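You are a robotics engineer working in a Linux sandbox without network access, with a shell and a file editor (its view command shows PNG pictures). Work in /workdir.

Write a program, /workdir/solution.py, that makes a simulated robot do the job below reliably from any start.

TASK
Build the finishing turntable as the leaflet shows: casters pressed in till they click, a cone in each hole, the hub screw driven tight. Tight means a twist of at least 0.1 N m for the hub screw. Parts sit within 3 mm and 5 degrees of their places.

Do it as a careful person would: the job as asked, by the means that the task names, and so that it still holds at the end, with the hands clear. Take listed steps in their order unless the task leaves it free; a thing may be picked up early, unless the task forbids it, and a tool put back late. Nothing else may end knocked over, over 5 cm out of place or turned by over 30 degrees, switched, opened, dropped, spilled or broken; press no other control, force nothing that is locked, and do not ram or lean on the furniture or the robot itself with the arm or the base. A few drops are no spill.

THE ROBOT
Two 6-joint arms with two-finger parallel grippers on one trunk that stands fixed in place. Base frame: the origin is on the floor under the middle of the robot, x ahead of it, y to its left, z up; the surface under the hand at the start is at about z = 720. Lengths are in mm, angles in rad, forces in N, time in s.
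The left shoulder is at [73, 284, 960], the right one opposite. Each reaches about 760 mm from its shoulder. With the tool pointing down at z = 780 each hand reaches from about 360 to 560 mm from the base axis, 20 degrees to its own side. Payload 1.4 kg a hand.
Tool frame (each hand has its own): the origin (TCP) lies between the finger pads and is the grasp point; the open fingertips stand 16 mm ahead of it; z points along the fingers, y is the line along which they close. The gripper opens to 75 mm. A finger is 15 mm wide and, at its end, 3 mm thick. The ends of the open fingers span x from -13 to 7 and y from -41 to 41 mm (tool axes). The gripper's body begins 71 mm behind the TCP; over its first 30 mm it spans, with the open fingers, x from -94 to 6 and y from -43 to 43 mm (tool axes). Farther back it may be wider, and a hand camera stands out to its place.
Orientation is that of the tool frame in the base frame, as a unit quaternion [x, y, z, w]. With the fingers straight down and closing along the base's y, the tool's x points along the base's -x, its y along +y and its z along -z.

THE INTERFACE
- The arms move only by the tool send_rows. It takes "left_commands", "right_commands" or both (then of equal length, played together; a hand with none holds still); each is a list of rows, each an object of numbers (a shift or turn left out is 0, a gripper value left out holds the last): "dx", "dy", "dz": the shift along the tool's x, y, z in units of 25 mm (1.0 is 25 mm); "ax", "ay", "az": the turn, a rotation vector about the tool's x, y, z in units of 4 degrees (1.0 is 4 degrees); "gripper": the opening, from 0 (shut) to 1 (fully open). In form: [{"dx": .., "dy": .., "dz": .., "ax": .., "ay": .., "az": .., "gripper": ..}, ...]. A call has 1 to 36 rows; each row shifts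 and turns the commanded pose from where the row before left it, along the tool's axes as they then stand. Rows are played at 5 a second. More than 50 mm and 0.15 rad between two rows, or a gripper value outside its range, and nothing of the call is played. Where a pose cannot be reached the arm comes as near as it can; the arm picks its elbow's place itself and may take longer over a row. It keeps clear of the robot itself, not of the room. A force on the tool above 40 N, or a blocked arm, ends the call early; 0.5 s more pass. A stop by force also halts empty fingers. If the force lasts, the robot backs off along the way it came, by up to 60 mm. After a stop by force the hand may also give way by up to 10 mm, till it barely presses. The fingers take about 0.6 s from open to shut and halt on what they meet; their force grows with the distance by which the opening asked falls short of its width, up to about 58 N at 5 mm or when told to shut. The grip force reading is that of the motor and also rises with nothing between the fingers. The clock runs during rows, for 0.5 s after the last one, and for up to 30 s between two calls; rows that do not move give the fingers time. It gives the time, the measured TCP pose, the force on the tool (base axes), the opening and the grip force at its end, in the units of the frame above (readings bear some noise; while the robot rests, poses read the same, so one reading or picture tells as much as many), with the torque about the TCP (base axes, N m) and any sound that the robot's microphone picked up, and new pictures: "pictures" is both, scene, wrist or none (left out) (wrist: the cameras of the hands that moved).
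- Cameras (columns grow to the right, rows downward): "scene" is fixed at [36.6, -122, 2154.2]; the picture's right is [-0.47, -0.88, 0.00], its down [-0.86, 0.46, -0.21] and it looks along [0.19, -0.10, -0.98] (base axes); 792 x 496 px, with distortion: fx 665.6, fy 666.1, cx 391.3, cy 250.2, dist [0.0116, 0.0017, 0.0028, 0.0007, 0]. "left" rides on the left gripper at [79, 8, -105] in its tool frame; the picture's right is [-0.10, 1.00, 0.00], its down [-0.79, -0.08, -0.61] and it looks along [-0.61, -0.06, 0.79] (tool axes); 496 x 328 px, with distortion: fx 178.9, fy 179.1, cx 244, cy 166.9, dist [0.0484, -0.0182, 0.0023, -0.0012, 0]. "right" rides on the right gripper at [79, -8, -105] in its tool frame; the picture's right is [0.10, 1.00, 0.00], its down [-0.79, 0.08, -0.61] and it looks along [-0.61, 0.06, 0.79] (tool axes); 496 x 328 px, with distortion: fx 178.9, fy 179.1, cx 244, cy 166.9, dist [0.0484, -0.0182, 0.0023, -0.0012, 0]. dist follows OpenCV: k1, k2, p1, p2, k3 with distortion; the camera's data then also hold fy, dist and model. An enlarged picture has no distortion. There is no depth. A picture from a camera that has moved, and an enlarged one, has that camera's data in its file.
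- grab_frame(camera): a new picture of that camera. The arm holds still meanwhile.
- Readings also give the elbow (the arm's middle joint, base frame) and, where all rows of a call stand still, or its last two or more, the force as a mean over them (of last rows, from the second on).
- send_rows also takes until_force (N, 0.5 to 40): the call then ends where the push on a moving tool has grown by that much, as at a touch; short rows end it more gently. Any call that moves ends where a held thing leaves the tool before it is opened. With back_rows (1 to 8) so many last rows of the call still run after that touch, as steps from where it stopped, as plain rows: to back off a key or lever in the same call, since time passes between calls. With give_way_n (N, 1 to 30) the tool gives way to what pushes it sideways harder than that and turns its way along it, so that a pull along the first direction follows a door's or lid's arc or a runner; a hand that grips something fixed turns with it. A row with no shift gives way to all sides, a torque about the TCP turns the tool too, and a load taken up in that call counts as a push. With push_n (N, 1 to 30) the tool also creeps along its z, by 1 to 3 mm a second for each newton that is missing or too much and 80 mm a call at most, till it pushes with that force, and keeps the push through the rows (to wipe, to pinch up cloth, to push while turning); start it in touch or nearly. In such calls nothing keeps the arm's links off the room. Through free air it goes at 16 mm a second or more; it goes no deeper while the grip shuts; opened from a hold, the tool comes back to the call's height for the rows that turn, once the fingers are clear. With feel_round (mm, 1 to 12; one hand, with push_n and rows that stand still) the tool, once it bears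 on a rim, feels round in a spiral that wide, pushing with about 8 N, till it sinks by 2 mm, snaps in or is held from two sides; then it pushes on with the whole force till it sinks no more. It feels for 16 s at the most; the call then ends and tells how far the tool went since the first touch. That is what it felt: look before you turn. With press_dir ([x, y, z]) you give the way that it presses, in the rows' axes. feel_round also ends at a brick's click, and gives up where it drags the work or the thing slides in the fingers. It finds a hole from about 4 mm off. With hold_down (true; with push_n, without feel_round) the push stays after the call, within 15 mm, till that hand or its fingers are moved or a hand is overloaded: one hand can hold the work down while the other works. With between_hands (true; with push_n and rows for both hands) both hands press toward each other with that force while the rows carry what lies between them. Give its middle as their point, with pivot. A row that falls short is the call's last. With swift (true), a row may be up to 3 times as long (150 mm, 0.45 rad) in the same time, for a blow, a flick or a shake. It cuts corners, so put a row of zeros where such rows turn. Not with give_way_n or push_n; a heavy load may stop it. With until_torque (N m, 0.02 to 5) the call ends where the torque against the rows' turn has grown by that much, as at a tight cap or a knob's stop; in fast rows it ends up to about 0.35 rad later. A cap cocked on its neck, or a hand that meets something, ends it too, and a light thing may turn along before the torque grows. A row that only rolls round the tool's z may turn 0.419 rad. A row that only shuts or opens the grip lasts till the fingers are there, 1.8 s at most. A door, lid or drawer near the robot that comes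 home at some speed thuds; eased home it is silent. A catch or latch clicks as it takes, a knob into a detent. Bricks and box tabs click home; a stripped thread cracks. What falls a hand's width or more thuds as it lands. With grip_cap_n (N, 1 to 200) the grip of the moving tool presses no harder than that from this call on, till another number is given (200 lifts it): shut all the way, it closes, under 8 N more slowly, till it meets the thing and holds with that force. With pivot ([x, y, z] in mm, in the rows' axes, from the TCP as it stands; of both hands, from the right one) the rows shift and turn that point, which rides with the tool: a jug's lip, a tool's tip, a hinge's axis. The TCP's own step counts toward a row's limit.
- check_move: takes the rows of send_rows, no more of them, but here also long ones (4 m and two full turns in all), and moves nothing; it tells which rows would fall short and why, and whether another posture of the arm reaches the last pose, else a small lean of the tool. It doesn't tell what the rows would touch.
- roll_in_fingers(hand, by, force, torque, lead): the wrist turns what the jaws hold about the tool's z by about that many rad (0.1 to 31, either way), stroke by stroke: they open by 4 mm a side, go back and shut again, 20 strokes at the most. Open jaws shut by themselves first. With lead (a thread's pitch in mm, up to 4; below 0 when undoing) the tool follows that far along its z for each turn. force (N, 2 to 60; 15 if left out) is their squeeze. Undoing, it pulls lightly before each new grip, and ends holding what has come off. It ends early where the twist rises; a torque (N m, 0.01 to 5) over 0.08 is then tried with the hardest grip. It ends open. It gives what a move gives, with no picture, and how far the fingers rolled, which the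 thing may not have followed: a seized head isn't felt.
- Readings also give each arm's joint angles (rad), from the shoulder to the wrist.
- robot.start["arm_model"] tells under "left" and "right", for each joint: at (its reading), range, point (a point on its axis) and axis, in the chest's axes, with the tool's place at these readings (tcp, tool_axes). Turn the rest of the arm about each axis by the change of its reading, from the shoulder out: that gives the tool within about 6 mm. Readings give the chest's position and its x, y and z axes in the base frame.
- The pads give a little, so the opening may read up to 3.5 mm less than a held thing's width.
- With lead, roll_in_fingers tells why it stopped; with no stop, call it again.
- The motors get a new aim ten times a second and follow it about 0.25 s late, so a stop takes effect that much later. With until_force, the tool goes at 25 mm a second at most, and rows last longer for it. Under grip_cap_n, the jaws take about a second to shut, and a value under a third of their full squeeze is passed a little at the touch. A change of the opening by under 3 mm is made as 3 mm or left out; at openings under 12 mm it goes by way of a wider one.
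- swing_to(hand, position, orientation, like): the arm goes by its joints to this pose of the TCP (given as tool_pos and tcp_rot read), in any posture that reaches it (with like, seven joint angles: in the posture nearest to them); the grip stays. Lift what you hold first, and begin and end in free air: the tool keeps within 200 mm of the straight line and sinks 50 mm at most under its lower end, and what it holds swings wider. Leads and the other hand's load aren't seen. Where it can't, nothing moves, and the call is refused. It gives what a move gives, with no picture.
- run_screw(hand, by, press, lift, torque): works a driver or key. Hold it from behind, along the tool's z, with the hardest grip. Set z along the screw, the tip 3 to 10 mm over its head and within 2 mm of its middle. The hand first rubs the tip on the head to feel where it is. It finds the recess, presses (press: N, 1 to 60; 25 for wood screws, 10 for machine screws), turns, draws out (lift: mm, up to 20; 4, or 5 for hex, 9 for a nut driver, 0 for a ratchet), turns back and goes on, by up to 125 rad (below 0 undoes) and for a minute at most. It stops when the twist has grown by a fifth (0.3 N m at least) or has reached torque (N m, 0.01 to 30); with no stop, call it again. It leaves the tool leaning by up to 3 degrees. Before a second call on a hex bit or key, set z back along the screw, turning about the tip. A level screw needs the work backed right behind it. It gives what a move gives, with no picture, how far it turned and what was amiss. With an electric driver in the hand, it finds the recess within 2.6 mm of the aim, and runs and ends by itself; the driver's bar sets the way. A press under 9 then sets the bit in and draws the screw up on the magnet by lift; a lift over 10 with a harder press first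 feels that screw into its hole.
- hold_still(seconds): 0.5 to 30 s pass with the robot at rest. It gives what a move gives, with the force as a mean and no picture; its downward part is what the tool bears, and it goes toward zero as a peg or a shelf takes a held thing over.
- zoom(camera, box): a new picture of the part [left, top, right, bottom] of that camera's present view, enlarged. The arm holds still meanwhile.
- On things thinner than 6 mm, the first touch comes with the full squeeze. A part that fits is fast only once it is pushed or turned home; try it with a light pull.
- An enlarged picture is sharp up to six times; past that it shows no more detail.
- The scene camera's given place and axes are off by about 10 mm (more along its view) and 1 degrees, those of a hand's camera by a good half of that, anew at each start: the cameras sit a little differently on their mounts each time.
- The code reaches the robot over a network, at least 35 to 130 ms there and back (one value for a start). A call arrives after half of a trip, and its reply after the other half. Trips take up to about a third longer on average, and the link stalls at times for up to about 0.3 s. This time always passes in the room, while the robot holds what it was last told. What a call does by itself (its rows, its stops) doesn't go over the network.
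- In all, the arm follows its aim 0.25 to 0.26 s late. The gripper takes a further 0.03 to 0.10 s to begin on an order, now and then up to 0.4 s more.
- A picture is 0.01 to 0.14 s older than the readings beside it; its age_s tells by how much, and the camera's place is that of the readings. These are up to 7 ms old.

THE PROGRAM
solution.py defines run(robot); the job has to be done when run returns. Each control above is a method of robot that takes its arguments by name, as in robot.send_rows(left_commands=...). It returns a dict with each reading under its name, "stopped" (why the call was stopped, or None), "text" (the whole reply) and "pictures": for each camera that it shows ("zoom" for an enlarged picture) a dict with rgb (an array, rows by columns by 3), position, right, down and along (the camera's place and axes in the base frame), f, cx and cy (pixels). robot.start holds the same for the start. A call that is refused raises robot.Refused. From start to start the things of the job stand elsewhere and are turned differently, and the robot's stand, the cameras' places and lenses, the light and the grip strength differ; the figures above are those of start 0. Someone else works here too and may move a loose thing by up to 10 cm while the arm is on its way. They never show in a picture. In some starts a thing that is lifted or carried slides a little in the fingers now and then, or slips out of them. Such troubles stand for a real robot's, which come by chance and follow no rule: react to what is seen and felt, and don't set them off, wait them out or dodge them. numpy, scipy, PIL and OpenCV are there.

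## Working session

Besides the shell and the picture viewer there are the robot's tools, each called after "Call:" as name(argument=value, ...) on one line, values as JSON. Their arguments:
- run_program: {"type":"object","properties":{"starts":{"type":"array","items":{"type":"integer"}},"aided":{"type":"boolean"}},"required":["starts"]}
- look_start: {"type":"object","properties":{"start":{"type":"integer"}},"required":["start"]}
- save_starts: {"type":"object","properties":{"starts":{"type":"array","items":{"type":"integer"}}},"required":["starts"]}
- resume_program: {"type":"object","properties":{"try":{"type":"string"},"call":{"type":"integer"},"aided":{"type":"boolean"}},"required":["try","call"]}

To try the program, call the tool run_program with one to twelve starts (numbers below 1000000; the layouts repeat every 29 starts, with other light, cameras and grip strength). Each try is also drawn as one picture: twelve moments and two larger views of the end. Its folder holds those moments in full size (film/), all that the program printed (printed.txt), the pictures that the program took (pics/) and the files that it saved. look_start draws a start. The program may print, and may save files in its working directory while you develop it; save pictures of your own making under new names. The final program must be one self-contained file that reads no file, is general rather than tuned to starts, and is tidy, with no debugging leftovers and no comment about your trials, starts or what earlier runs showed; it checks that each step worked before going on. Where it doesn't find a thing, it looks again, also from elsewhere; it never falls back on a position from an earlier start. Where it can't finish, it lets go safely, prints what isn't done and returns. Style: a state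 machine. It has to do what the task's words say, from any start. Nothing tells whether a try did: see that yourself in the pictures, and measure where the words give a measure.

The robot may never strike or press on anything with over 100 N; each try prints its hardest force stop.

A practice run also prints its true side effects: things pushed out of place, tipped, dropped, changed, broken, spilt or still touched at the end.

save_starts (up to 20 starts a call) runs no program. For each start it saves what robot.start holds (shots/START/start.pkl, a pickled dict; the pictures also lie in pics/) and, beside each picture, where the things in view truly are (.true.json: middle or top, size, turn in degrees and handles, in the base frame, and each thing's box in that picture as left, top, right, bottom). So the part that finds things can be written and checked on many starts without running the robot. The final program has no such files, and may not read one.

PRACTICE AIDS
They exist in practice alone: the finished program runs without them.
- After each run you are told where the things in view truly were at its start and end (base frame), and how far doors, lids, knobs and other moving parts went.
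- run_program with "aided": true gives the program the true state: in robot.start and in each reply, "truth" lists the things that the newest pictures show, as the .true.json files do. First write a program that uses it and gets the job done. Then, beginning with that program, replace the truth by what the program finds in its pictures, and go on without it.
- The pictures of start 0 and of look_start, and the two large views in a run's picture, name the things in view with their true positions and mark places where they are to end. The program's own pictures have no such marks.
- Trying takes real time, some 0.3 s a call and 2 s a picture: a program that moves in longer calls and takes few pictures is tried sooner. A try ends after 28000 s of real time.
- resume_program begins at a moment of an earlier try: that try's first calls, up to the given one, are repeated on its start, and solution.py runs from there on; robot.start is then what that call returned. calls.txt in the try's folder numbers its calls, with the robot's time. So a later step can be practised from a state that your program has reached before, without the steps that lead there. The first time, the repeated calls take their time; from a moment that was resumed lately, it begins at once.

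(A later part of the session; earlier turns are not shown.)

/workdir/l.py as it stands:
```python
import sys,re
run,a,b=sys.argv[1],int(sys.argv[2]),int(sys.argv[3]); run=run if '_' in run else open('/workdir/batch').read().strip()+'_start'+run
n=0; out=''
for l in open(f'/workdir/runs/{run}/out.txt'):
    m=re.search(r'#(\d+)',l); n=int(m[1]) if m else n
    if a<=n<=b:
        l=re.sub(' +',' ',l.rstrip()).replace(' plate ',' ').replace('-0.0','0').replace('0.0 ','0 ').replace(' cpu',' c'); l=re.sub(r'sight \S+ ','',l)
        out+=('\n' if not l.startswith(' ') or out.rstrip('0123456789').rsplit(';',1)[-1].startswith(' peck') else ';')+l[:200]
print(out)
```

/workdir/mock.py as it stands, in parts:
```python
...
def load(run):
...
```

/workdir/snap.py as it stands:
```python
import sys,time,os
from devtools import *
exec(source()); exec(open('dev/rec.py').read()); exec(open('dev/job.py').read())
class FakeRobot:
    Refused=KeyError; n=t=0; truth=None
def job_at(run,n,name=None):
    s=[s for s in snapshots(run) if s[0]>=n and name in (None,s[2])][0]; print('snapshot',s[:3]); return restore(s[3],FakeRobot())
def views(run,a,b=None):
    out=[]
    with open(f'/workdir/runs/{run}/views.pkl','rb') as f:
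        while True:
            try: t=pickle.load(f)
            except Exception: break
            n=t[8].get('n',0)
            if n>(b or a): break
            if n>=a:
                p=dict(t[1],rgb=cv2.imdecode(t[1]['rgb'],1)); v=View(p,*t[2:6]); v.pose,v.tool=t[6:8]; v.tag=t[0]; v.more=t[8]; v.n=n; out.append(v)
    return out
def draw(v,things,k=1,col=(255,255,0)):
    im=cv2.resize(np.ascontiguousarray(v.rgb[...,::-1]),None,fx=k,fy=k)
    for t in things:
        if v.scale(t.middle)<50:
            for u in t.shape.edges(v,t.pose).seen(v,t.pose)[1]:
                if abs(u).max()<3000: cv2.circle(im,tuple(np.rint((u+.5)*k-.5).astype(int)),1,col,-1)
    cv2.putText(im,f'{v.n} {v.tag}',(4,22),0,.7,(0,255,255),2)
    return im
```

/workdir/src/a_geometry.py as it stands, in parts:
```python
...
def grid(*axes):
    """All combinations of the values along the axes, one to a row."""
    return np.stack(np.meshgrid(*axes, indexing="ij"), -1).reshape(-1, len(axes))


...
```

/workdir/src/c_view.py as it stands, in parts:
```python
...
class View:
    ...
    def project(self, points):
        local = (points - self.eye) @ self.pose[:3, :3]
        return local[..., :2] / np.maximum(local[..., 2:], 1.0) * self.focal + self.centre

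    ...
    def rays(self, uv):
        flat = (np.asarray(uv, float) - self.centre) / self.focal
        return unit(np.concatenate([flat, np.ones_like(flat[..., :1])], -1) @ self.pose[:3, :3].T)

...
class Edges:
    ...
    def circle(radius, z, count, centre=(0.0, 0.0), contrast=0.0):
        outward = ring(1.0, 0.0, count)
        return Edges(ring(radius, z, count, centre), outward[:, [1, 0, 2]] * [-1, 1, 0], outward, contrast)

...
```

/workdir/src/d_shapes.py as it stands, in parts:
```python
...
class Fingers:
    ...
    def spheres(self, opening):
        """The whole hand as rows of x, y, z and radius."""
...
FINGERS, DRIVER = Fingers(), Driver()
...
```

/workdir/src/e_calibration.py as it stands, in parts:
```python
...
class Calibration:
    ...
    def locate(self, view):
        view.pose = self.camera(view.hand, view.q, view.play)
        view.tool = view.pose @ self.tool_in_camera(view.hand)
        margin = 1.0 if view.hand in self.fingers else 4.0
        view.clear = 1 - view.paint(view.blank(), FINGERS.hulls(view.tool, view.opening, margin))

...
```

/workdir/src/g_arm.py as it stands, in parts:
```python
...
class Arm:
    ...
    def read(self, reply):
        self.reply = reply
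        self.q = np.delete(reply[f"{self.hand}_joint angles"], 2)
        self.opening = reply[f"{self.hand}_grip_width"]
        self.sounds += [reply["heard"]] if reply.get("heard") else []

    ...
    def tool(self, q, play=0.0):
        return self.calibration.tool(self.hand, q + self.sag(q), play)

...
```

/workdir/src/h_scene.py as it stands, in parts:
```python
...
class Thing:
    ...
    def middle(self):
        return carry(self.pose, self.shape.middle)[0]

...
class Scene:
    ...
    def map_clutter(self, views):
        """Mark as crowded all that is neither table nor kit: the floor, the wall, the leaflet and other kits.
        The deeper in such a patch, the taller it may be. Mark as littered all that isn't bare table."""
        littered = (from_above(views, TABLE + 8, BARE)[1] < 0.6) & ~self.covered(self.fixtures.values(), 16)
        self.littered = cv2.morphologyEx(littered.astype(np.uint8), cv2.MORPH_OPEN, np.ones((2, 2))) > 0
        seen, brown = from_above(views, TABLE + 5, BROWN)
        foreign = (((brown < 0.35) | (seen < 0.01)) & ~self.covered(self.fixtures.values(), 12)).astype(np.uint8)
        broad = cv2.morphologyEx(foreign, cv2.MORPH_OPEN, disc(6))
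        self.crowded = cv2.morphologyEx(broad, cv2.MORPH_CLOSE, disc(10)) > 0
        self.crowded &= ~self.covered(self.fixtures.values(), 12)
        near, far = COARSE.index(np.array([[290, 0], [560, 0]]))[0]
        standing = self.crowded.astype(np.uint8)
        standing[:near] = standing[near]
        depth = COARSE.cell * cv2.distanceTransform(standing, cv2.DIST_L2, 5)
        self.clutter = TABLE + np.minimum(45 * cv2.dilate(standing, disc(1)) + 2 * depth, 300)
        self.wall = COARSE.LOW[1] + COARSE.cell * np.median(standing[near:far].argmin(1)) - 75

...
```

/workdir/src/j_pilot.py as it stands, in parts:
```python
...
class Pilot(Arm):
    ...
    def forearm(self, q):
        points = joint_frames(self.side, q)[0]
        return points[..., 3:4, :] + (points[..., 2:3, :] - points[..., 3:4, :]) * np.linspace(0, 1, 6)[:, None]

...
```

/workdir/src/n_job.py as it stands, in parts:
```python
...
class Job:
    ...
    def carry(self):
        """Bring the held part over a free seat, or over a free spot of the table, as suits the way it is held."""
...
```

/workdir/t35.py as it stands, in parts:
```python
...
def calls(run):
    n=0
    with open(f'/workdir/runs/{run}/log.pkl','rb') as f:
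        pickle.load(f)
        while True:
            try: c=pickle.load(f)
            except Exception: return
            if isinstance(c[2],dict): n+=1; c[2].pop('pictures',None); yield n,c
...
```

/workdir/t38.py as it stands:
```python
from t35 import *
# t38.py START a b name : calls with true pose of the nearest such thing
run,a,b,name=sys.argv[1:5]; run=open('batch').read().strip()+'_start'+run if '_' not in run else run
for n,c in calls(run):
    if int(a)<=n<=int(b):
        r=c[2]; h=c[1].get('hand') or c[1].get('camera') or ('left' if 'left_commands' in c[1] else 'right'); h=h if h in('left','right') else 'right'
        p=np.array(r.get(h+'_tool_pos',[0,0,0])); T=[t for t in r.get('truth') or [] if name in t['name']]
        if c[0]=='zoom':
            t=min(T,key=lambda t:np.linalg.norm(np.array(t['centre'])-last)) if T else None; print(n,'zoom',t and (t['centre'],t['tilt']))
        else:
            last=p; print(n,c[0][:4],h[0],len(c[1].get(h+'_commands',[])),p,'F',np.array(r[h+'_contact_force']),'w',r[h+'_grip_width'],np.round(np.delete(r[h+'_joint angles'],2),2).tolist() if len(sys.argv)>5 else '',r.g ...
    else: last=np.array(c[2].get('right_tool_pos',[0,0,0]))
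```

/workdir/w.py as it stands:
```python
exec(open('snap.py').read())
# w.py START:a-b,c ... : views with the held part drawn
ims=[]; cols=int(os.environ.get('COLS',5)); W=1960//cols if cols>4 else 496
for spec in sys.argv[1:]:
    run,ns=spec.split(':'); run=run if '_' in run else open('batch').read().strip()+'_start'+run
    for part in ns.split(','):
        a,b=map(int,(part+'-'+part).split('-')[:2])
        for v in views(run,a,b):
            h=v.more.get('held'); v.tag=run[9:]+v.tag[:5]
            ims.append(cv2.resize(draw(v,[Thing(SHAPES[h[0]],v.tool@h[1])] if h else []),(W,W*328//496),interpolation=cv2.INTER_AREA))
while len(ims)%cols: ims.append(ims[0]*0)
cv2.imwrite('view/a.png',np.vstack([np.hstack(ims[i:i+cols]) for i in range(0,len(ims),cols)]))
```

View /workdir/view/a.png

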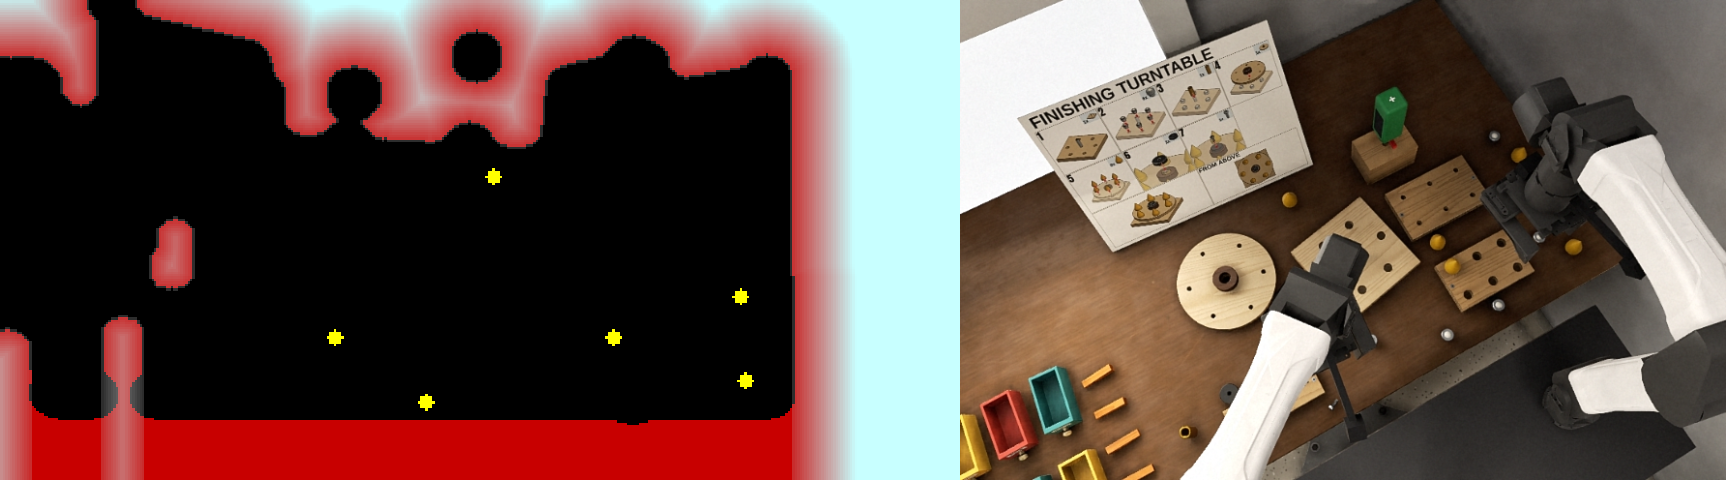

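```bash
cd /workdir && python - <<'E'
exec(open('snap.py').read())
from t35 import calls
job=job_at('030_start6',497); arm=job.cell.arms['right']; sc=job.scene
C=dict(calls('030_start6'))
for n in (499,501,507,508,660,666,670):
    q=np.delete(C[n][2]['right_joint angles'],2); sp=FINGERS.spheres(42); P=carry(arm.tool(q),sp[:,:3]); k=(P[:,1]-sp[:,3]).argmin()
    print(n,(P[k]-[0,sp[k,3],0]).round(),sp[k].round(), 'forearm',(arm.forearm(q)[:,1]-45).min().round(), C[n][2]['right_elbow'])
print([l for l in C[501][2]['text'].split('\n') if 'stop' in l or 'block' in l or 'reach' in l])
V=views('030_start6',1,1031); V=[v for v in V if v.hand=='right' and v.rays(v.size*[.5,.9])[1]<-.45 and v.focal<420]
print([v.n for v in V])
ims=[draw(v,[]) for v in V[:6]]; ims=[cv2.resize(i,(496,328)) for i in ims]
f=cv2.imread('runs/030_start6/film/08_1150s.png'); print(f.shape); ims.append(cv2.resize(f,(496,328)))
while len(ims)%4: ims.append(ims[0]*0)
cv2.imwrite('view/a.png',np.vstack([np.hstack(ims[i:i+4]) for i in range(0,len(ims),4)]))
E
```

```text
snapshot (497, 828.6, 'CHOOSE')
499 [ 248. -601.  966.] [-82. -50. -86.  16.] forearm -549.0 [101.8, -342.8, 1221.1]
501 [ 237. -629.  883.] [-82. -50. -86.  16.] forearm -611.0 [147.9, -411.0, 1193.8]
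507 [ 236. -628.  910.] [-82. -50. -86.  16.] forearm -611.0 [140.0, -399.8, 1201.1]
508 [ 241. -627.  978.] [-82. -50. -86.  16.] forearm -607.0 [124.1, -377.0, 1212.1]
660 [ 238. -630.  882.] [-82. -50. -86.  16.] forearm -610.0 [149.0, -411.0, 1193.9]
666 [ 239. -629.  908.] [-82. -50. -86.  16.] forearm -610.0 [140.9, -400.1, 1200.2]
670 [ 243. -629.  952.] [-82. -50. -86.  16.] forearm -607.0 [130.0, -383.9, 1207.9]
['stops so far: 1', 'stopped in row 8 (right hand): the arm was blocked; the commanded pose is now the measured one']
[23, 26, 29, 32, 35, 38, 59, 383, 648, 806, 871]
(400, 640, 3)
```

View /workdir/view/a.png

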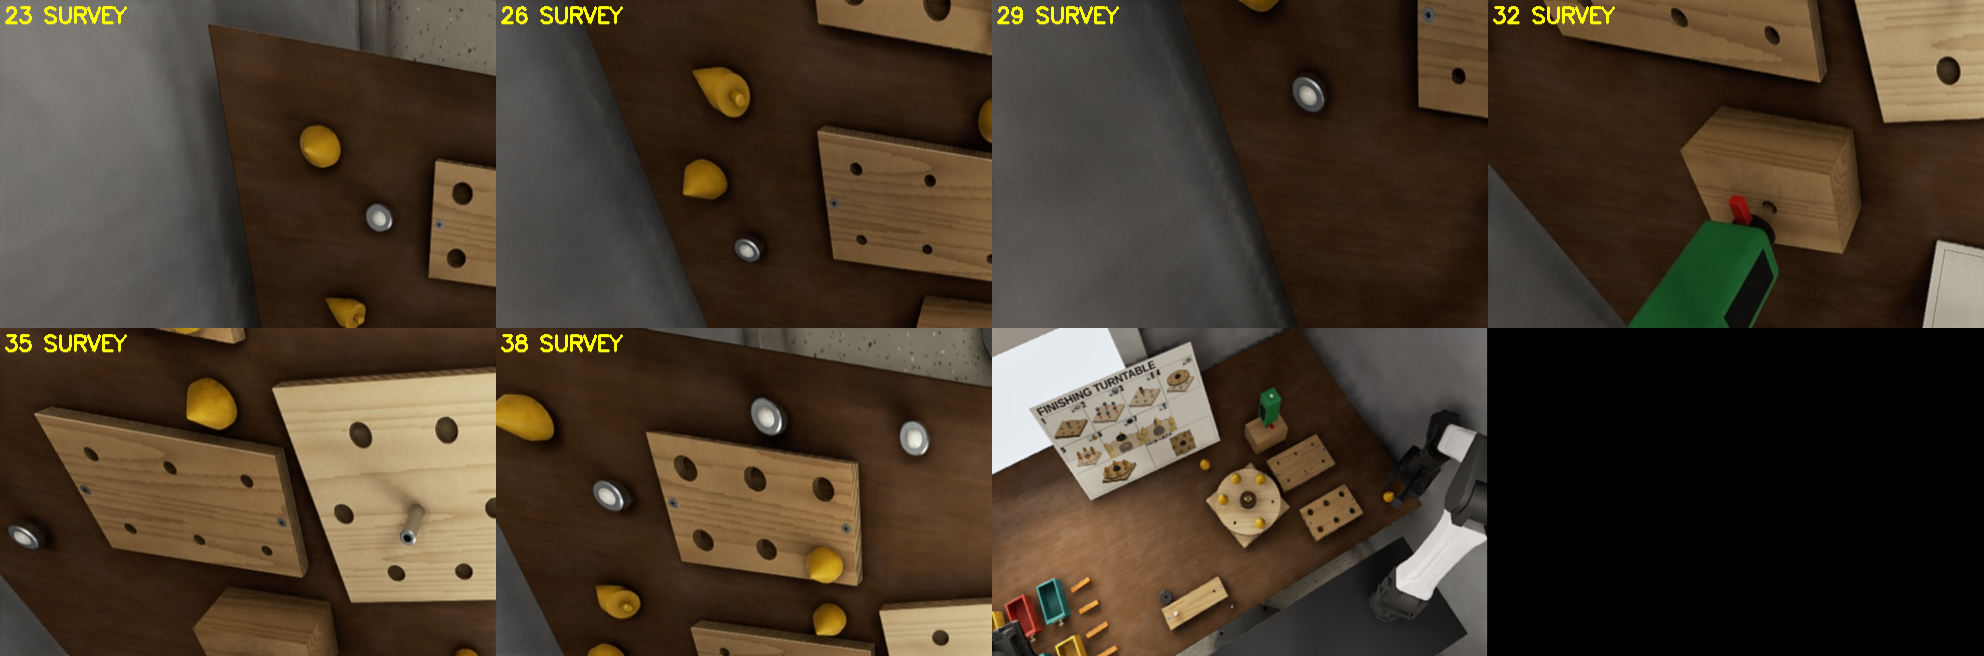

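```bash
cd /workdir && python - <<'E' 2>&1 | grep -v snapshot
exec(open('snap.py').read())
from t35 import calls
import glob
sp=FINGERS.spheres(42)
for run in sorted(glob.glob('runs/030*')):
    run=run[5:]; job=job_at(run,1); arm=job.cell.arms['right']; sc=job.scene
    Q=np.array([np.delete(c[2]['right_joint angles'],2) for n,c in calls(run) if 'right_joint angles' in c[2]])
    P=carry(arm.tool(Q),sp[:,:3]); y=(P[...,1]-sp[:,3]).min(1); k=y.argmin()
    print(run,'edge',sc.wall+75,'hand beyond edge',round(sc.wall+75-y[k]),'parts nearest edge',np.sort([round(t.middle[1]-sc.wall-75) for t in sc.loose])[:3])
E
python - <<'E'
import pickle,numpy as np
T=pickle.load(open('/workdir/truths.pkl','rb')); print(type(T), list(T)[:3] if isinstance(T,dict) else len(T))
t=T[6]; print(sorted({x['name'] for x in t}) if isinstance(t,list) else t.keys())
E
```

```text
030_start0 edge -704.0 hand beyond edge 37 parts nearest edge [ 73 101 128]
030_start10 edge -552.0 hand beyond edge 15 parts nearest edge [ 86  99 207]
030_start11 edge -400.0 hand beyond edge 46 parts nearest edge [ 77 106 114]
030_start13 edge -404.0 hand beyond edge 44 parts nearest edge [ 93 114 125]
030_start19 edge -648.0 hand beyond edge 46 parts nearest edge [ 79  86 102]
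030_start2 edge -408.0 hand beyond edge 43 parts nearest edge [ 52 115 211]
030_start21 edge -548.0 hand beyond edge 15 parts nearest edge [ 84  91 114]
030_start25 edge -692.0 hand beyond edge 23 parts nearest edge [60 77 80]
030_start6 edge -604.0 hand beyond edge 32 parts nearest edge [60 80 81]
030_start7 edge -600.0 hand beyond edge 34 parts nearest edge [70 91 95]
030_start9 edge -604.0 hand beyond edge 37 parts nearest edge [107 112 185]
<class 'dict'> [0, 1, 2]
['ball caster', 'bronze sleeve', 'hub washer', 'painting cone', 'turntable base', 'turntable platter']
```

```bash
cd /workdir && python - <<'E' 2>&1 | grep -v snapshot
exec(open('snap.py').read())
ims=[]
for s in (6,0,11,13,19,2,9,7):
    run=f'030_start{s}'; job=job_at(run,1); edge=job.scene.wall+75
    V=[v for v in views(run,20,40) if v.hand=='right']
    def sc(v):
        uv=v.project(np.array([[100,edge-50,0.]]))[0]; return -abs(uv-v.size/2).max()
    v=max(V,key=sc); job.cell.calibration.locate(v); v.tag=str(s)
    im=draw(v,[]); im=np.clip(im*1.5,0,255).astype(np.uint8)
    for d,col in ((0,(0,255,0)),(50,(0,255,255)),(100,(0,0,255))):
        for u in v.project(grid(np.arange(-200,500,25),[edge-d],[0.])): cv2.circle(im,tuple(np.rint(u).astype(int)),1,col,-1)
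    for u in v.project(grid(np.arange(200,500,15),[edge],[720.])): cv2.circle(im,tuple(np.rint(u).astype(int)),1,(255,255,0),-1)
    ims.append(cv2.resize(im,(496,328)))
cv2.imwrite('view/a.png',np.vstack([np.hstack(ims[i:i+4]) for i in range(0,len(ims),4)]))
E
```

```text
(no output)
```

View /workdir/view/a.png

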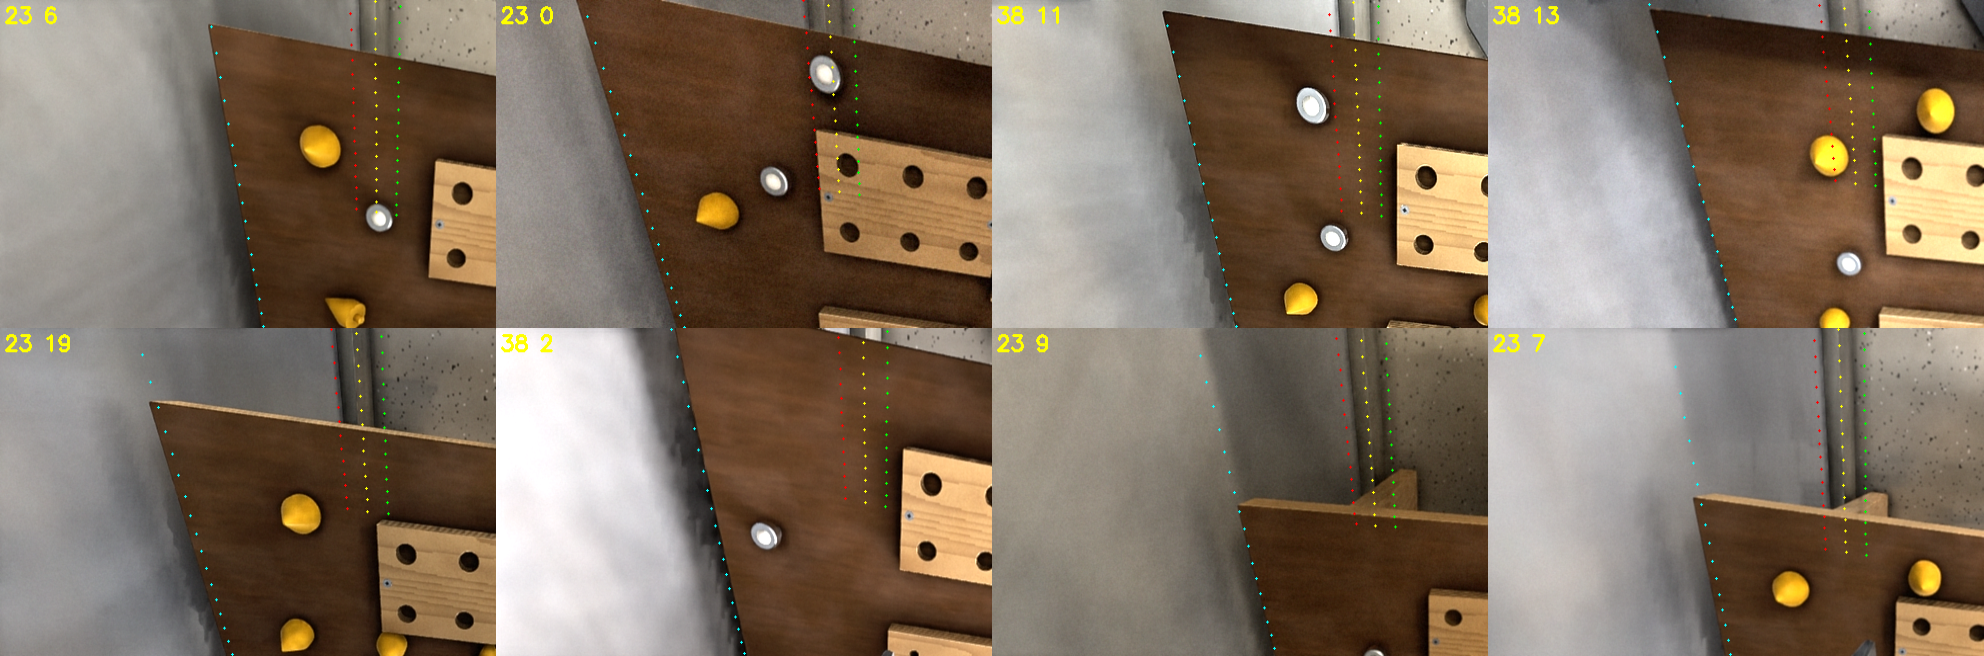

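```bash
cd /workdir && sed -i 's/argmin(1)) - 75/argmin(1)) - 20/' src/h_scene.py && python l.py 7 490 512 | cut -c1-400; python t38.py 7 497 511 platter j | cut -c1-170; echo; python l.py 6 831 930 | cut -c1-330 | head -30; python t35.py 6:831:872:"hub screw"; grep END runs/030_start6/out.txt | cut -c1-200
```

```text
#490 767s c97 CARRY platter 9; held 0.82 (1.6 0.1 10.1) lean -30.2 -0.2 h 20.1 w 45.1; plan 0s left cost 3.3 seat(470 -138 754) t0 slant 29/30 open 45.1; base 0.95 (-0.1 2.2 1.0 2.6) #495
#495 776s c97 INSERT platter 9; held 0.81 (1.6 0.2 10.1) lean -29.6 -0.1 h 20.1 w 45.1; steer 5 (-0.5 1.7 3.4) -> (-0.2 -2.1 3.3) tilt 0.7 J3 0.62; peck depth -0.4 #503
 held 0.81 (1.6 0.2 10.1) lean -29.6 -0.1 h 20.1 w 45.1
 base 0.89 (-0.1 2.9 -0.3 2.4) #505
 touch platter miss (-2.6 2.6 0.1)
INSERT: the left arm was stopped: stopped in row 3 (left hand): the arm was blocked; the commanded pose is now the measured one
#510 795s c97 RECOVER platter 9
497 zoom ([486.0, -138.0, 801.0], 0)
498 send l 3 [ 484.4 -159.3  852.7] F [-1.6 -0.2 -2.1] w 45.1 [0.83, 1.16, 0.64, 0.7, 1.62, 0.08]  
499 send l 3 [ 481.6 -156.7  839.3] F [-2.8  2.4 -2.2] w 45.1 [0.83, 1.18, 0.63, 0.7, 1.62, 0.08]  
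500 send l 3 [ 481.9 -156.7  839.7] F [-1.5  1.5 -1.7] w 45.1 [0.83, 1.18, 0.62, 0.71, 1.62, 0.09]  
501 send l 3 [ 484.1 -158.8  843.2] F [ 0.1 -0.3 -2.4] w 45.1 [0.83, 1.19, 0.61, 0.71, 1.62, 0.08]  
502 send l 3 [ 481.5 -156.3  837.3] F [ 1.4 -2.  -1.5] w 45.1 [0.83, 1.19, 0.62, 0.72, 1.62, 0.08]  
503 send l 9 [ 481.8 -157.4  835.3] F [ 1.9 -2.4  6.5] w 45.1 [0.83, 1.2, 0.6, 0.72, 1.62, 0.09]  
504 zoom ([485.0, -136.0, 801.0], 1)
505 zoom ([485.0, -136.0, 801.0], 1)
506 send l 6 [ 481.9 -155.9  839.2] F [ 1.6 -2.1 -3. ] w 45.1 [0.83, 1.18, 0.62, 0.71, 1.62, 0.08]  
507 send l 5 [ 482.  -162.   839.9] F [-3.6  5.2 -2.4] w 45.1 [0.84, 1.22, 0.56, 0.73, 1.63, 0.09]  
508 send l 3 [ 482.1 -162.2  831.1] F [ 1.4 -1.  -2.5] w 45.1 [0.84, 1.23, 0.58, 0.71, 1.62, 0.09]  
509 send l 3 [ 479.9 -161.7  835.5] F [ 4.8 -5.6 -2.9] w 45.1 [0.84, 1.23, 0.56, 0.74, 1.61, 0.09]  
510 send l 3 [ 480.7 -162.2  842.1] F [ 0.9 -0.7 -0.5] w 45.1 [0.84, 1.2, 0.58, 0.73, 1.61, 0.09]  stopped in row 3 (left hand): the arm was blocked; the commanded pose i
511 swin l 0 [ 479.7 -159.8  838.1] F [-1.1  0.6 -1.7] w 45.1 [0.84, 1.2, 0.59, 0.72, 1.61, 0.09]  


#831 1441s c141 CHOOSE screw 1
#831 1441s c141 EXAMINE screw 1; found 0s screw(434 187 726)t81 a0.45; plan 0s left cost 10 seat(441 -156 784) t0 slant 26/55 open 24.8
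#835 1451s c142 TAKE screw 1; reloc (-0.3 0.6 0); reloc (0.4 0.4 0.0); steer 5 (1.8 0.6 -3.1) -> (0.8 0.6 0.4) J3 1.82; grip 9.3
#848 1475s c143 CARRY screw 1; held 0.49 (-1.0 0.4 12.5) lean -55.4 -0.1 h 17.8 w 9.3; plan 0s left cost 6.5 seat(441 -156 784) t0 slant 25/55 open 9.3; platter 0.82 (0 1.8 -0.4 -2.0) #852
#852 1485s c143 INSERT screw 1; held 0.52 (-1.3 0.6 12.9) lean -55.9 -0.1 h 17.8 w 9.3; platter 0.78 (-0.1 -0.3 -0.3 0.4) #855; steer 5 (0.7 -2.1 2.1) -> (-0.2 -0.8 0.2) tilt 0.6 J3 1.63; peck depth 6.0 #861
#865 1502s c144 CHECK screw 1
 platter 0.69 (0 0.2 0.7 0.5) #868
 platter 0.78 (0 -0.2 -0.5 0.5) #871
 seat True 2.5 mm 0.9 deg 0.38 (443 -156 793)
#872 1521s c144 CHOOSE 0
#872 1521s c144 FETCH_DRIVER 0
 steer 5 (1.5 -0.7 -0.1) -> (-0.1 -0.3 1.6) J3 1.83
 grip 42.0
#883 1541s c145 SEAT_BIT 0
 platter 0.77 (-0.1 -1.4 1.8 0.3) #889
 pin 0.60
 pin 0.30
SEAT_BIT: the screw's head isn't to be seen
#893 1568s c147 RECOVER 0
#895 1571s c147 SEAT_BIT 0
 platter 0.80 (-0.1 -1.1 2.1 -0.2) #902
 pin 0.59
 pin 0.32
 bit 0.49 vs guess (7.4 3.1 -1.5) miss (11.9 2.0 30.1) tilt 1.5
 steer 3 (0.6 -2.4 -0.5) -> (0.3 0.1 -0.1) tilt 0.6 J3 2.09
 pin 0.33
 pin 0.59
 bit 0.43 vs guess (0.6 -1.3 3.0) miss (2.1 -0.5 9.1) tilt 0.4
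 steer 5 (0.7 1.6 -3.1) -> (1.4 0.5 -2.7) tilt 0.4 J3 2.09
030_start6
END t 1850 calls 1031 cpu 157 mem 280
END wall 46 min
END painting cone (413 -217 782)t0 (409 -95 782)t0 (516 -153 782)t0 (479 -93 782)t0 (376 -157 782)t0 (483 -214 782)t0
END ball caster (507 -176 743)t0 (433 -93 743)t0 (385 -135 743)t0 (398 -198 743)t0 (494 -113 743)t0 (459 -218 743)t0
END bronze sleeve (446 -155 764)t0
END hub washer (446 -155 788)t0
END hub screw 
END turntable platter (446 -155 769)t0
END turntable base (446 -155 753)t0
END []Traceback (most recent call last):
  File "/workdir/t35.py", line 19, in <module>
    t=min(T,key=lambda t:np.linalg.norm(np.array(t['centre'])-p)); B=[t for t in C[m][2]['truth'] if ('platter' if name in('cone','washer','screw') else 'base') in t['name']]
ValueError: min() iterable argument is empty
```

```bash
cd /workdir && python w.py 6:835-915; python l.py 6 915 1031 | cut -c1-120 | head -40 | tr '\n' ';'
```

```text
;#923 1634s c151 RECOVER 0;#925 1636s c151 SEAT_BIT 0; platter 0.79 (0 -0.2 2.0 0.8) #932; pin 0.56; pin 0.41; bit 0.55 vs guess (1.9 5.4 2.8) miss;SEAT_BIT: the screw's head isn't to be seen;#943 1676s c153 RECOVER 0;#945 1679s c153 SEAT_BIT 0; platter 0.80 (0 -1.5 1.5 0.1) #952; pin 0.57; pin 0.28;SEAT_BIT: the screw's head isn't to be seen;#957 1712s c154 RECOVER 0;#959 1714s c154 SEAT_BIT 0; platter 0.79 (0 -0.6 0.9 0.8) #966; pin 0.60; pin 0.28;SEAT_BIT: the screw's head isn't to be seen;#970 1747s c156 RECOVER 0;#972 1749s c156 SEAT_BIT 0;#973 1755s c156 GIVE_UP 0;#973 1755s c156 RETURN_DRIVER 0; steer 5 (-0.1 -0.8 -4.2) -> (0.5 1.0 -0.2) tilt 1.0 J3 1.68; steer 5 (-0.7 -0.7 1.0) ->;#1030 1845s c157 GIVE_UP 0;#1030 1845s c157 FINISH 0;Not done: the hub screw isn't tight;END t 1850 calls 1031 c 157 mem 280;END wall 46 min;END painting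 cone (413 -217 782)t0 (409 -95 782)t0 (516 -153 782)t0 (479 -93 782)t0 (376 -157 782)t0 (483 -214 782)t0;END ball caster (507 -176 743)t0 (433 -93 743)t0 (385 -135 743)t0 (398 -198 743)t0 (494 -113 743)t0 (459 -218 743)t0;END bronze sleeve (446 -155 764)t0;END hub washer (446 -155 788)t0;END hub screw;END turntable platter (446 -155 769)t0;END turntable base (446 -155 753)t0;END [];
```

View /workdir/view/a.png

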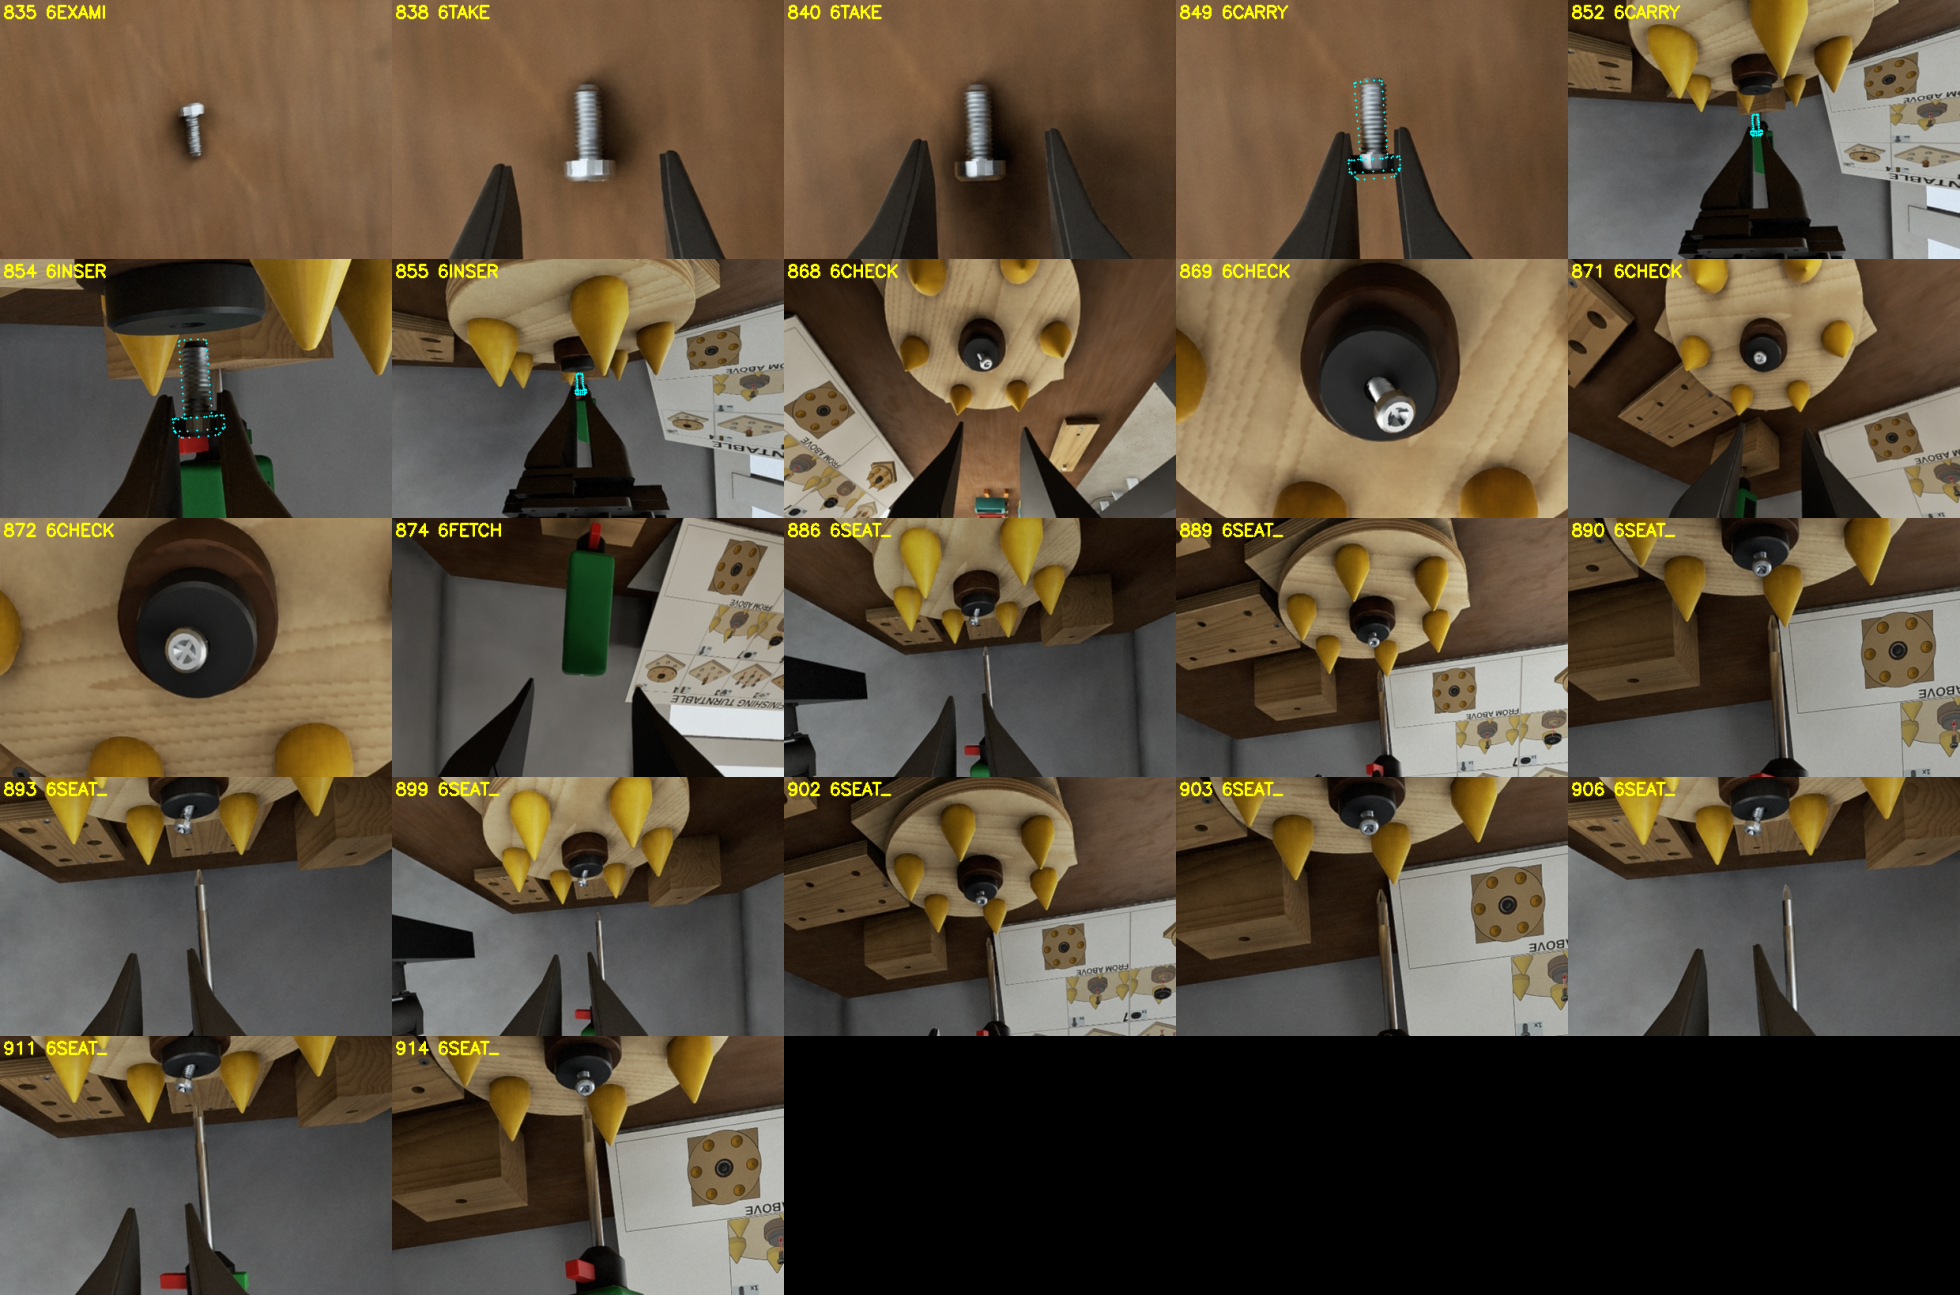

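```bash
cd /workdir && python l.py 11 1006 1170 | tr '\n' ';' | sed 's/pin /p/g; s/vs guess ([^)]*)//g; s/ J3 [0-9.]*//g' | cut -c1-3500; echo; python l.py 6 973 1030 | cut -c1-900 | head -4
```

```text
;#1006 1705s c188 CHOOSE 0;#1006 1705s c188 FETCH_DRIVER 0; steer 1 (2.8 2.2 -0.2) -> (-0.9 0.8 -0.3); grip 41.8;#1015 1728s c189 SEAT_BIT 0; platter 0.72 (0.1 1.5 0.7 2.3) #1021; p0.55; p0.65; bit 0.52  miss (1.8 7.5 28.4) tilt 0.8; steer 4 (-2.0 0.4 0) -> (-0.2 0.2 1.0) tilt 0.4; p0.70; p0.48; bit 0.63  miss (-0.9 2.5 6.5) tilt 1.2; steer 5 (1.9 -1.6 -0.5) -> (-0.1 0 -0.8) tilt 1.4; p0.51; p0.64; bit 0.44  miss (4.5 -0.2 8.7) tilt 1.8; steer 5 (-3.1 1.4 -2.7) -> (-1.1 0.1 -2.3) tilt 1.5; p0.66; p0.52; bit 0.50  miss (3.3 1.3 9.2) tilt 2.0; steer 4 (-1.9 0 -3.2) -> (0.2 -0.1 -3.6) tilt 1.8; p0.50; p0.65; bit 0.56  miss (-0.6 0.8 9.5) tilt 1.5; steer 5 (2.0 0.5 -3.5) -> (-0.9 -0.9 -4.6) tilt 2.0; p0.65; p0.49; bit 0.50  miss (2.4 0.3 8.6) tilt 1.3; steer 3 (-1.1 0.9 -2.6) -> (0.1 -0.5 -3.7) tilt 1.4; p0.51; p0.65; bit 0.48  miss (2.6 1.8 7.8) tilt 1.7; steer 5 (-1.4 -0.7 -1.8) -> (1.5 0.5 -0.1) tilt 1.2; p0.65; p0.54; bit 0.55  miss (-2.3 1.0 6.2) tilt 0.5; steer 5 (3.2 -0.1 -0.2) -> (-1.9 -0.2 -2.4) tilt 1.1; p0.53; p0.64; bit 0.59  miss (1.4 2.5 7.2) tilt 1.0; steer 5 (-0.3 -1.5 -1.2) -> (-1.3 -1.3 -0.4) tilt 1.1; p0.72; p0.51; bit 0.55  miss (2.4 1.0 6.6) tilt 1.3; steer 5 (-1.3 -0.1 -0.6) -> (-0.7 0.7 -0.1) tilt 1.1; p0.52; p0.64; bit 0.59  miss (1.0 0 5.7) tilt 0.6; p0.63; p0.54; bit 0.40  miss (0.3 -1.2 1.0) tilt 0.7; steer 5 (1.2 -0.2 1.4) -> (0.1 -0.3 0.3) tilt 0.8; p0.55; p0.66; bit 0.54  miss (0.1 0.9 5.5) tilt 0.6; p0.70; p0.49; bit 0.54  miss (-1.3 -0.2 -1.7) tilt 0.2; steer 1 (-1.1 1.5 0.9) -> (0.1 0.1 1.0) tilt 0.5; p0.46; p0.65; bit 0.59  miss (-0.5 1.9 3.5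) tilt 0.9; steer 5 (1.1 -1.4 2.5) -> (-0.1 -0.1 2.5) tilt 1.1; p0.70; p0.46; bit 0.55  miss (2.0 0.4 5.5) tilt 0.9; steer 5 (-1.1 0.4 0.5) -> (0.1 0 -0.3) tilt 0.9; p0.49; p0.70; bit 0.56  miss (1.6 0.6 6.2) tilt 1.0; p0.69; p0.53; bit 0.58  miss (-0.6 -0.2 -2.0) tilt 0.2;#1161 2047s c208 DRIVE 0;STOPPED age 54;END t 2047 calls 1161 c 208 mem 280;END wall 54 min;END painting cone (509 172 782)t0 (461 61 782)t0 (582 75 782)t0 (453 130 782)t0 (526 33 782)t0 (574 144 782)t0;END ball caster (548 158 743)t0 (484 157 743)t0 (581 103 743)t0 (550 47 743)t0 (487 46 743)t0 (453 101 743)t0;END bronze sleeve (518 102 764)t0;END hub washer (518 102 788)t0;END hub screw;END turntable platter (518 103 769)t0;END turntable base (517 102 753)t0;END [];


#973 1755s c156 GIVE_UP 0
#973 1755s c156 RETURN_DRIVER 0; steer 5 (-0.1 -0.8 -4.2) -> (0.5 1.0 -0.2) tilt 1.0 J3 1.68; steer 5 (-0.7 -0.7 1.0) -> (0.2 0.4 1.6) tilt 1.1 J3 1.68; steer 3 (4.9 0.1 2.9) -> (-0.6 0.5 -0.3) tilt 1.7 J3 1.68; steer 5 (-4.9 0.8 0.8) -> (1.1 -0.4 0.3) tilt 1.7 J3 1.68; steer 3 (-3.1 -0.4 2.4) -> (0.1 -0.7 -2.5) tilt 1.6 J3 1.68; steer 5 (-2.1 -4.1 2.1) -> (-0.1 0.1 -0.3) tilt 1.1 J3 1.68; steer 5 (1.1 -3.9 2.5) -> (-0.9 -0.5 1.9) tilt 0.9 J3 1.68; steer 1 (2.5 -2.4 2.1) -> (-0.3 0.6 0.6) tilt 1.2 J3 1.68; steer 0 (0.5 -0.8 -2.8) -> (0.5 -0.8 -2.8) tilt 1.5 J3 1.65
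#1030 1845s c157 GIVE_UP 0
```

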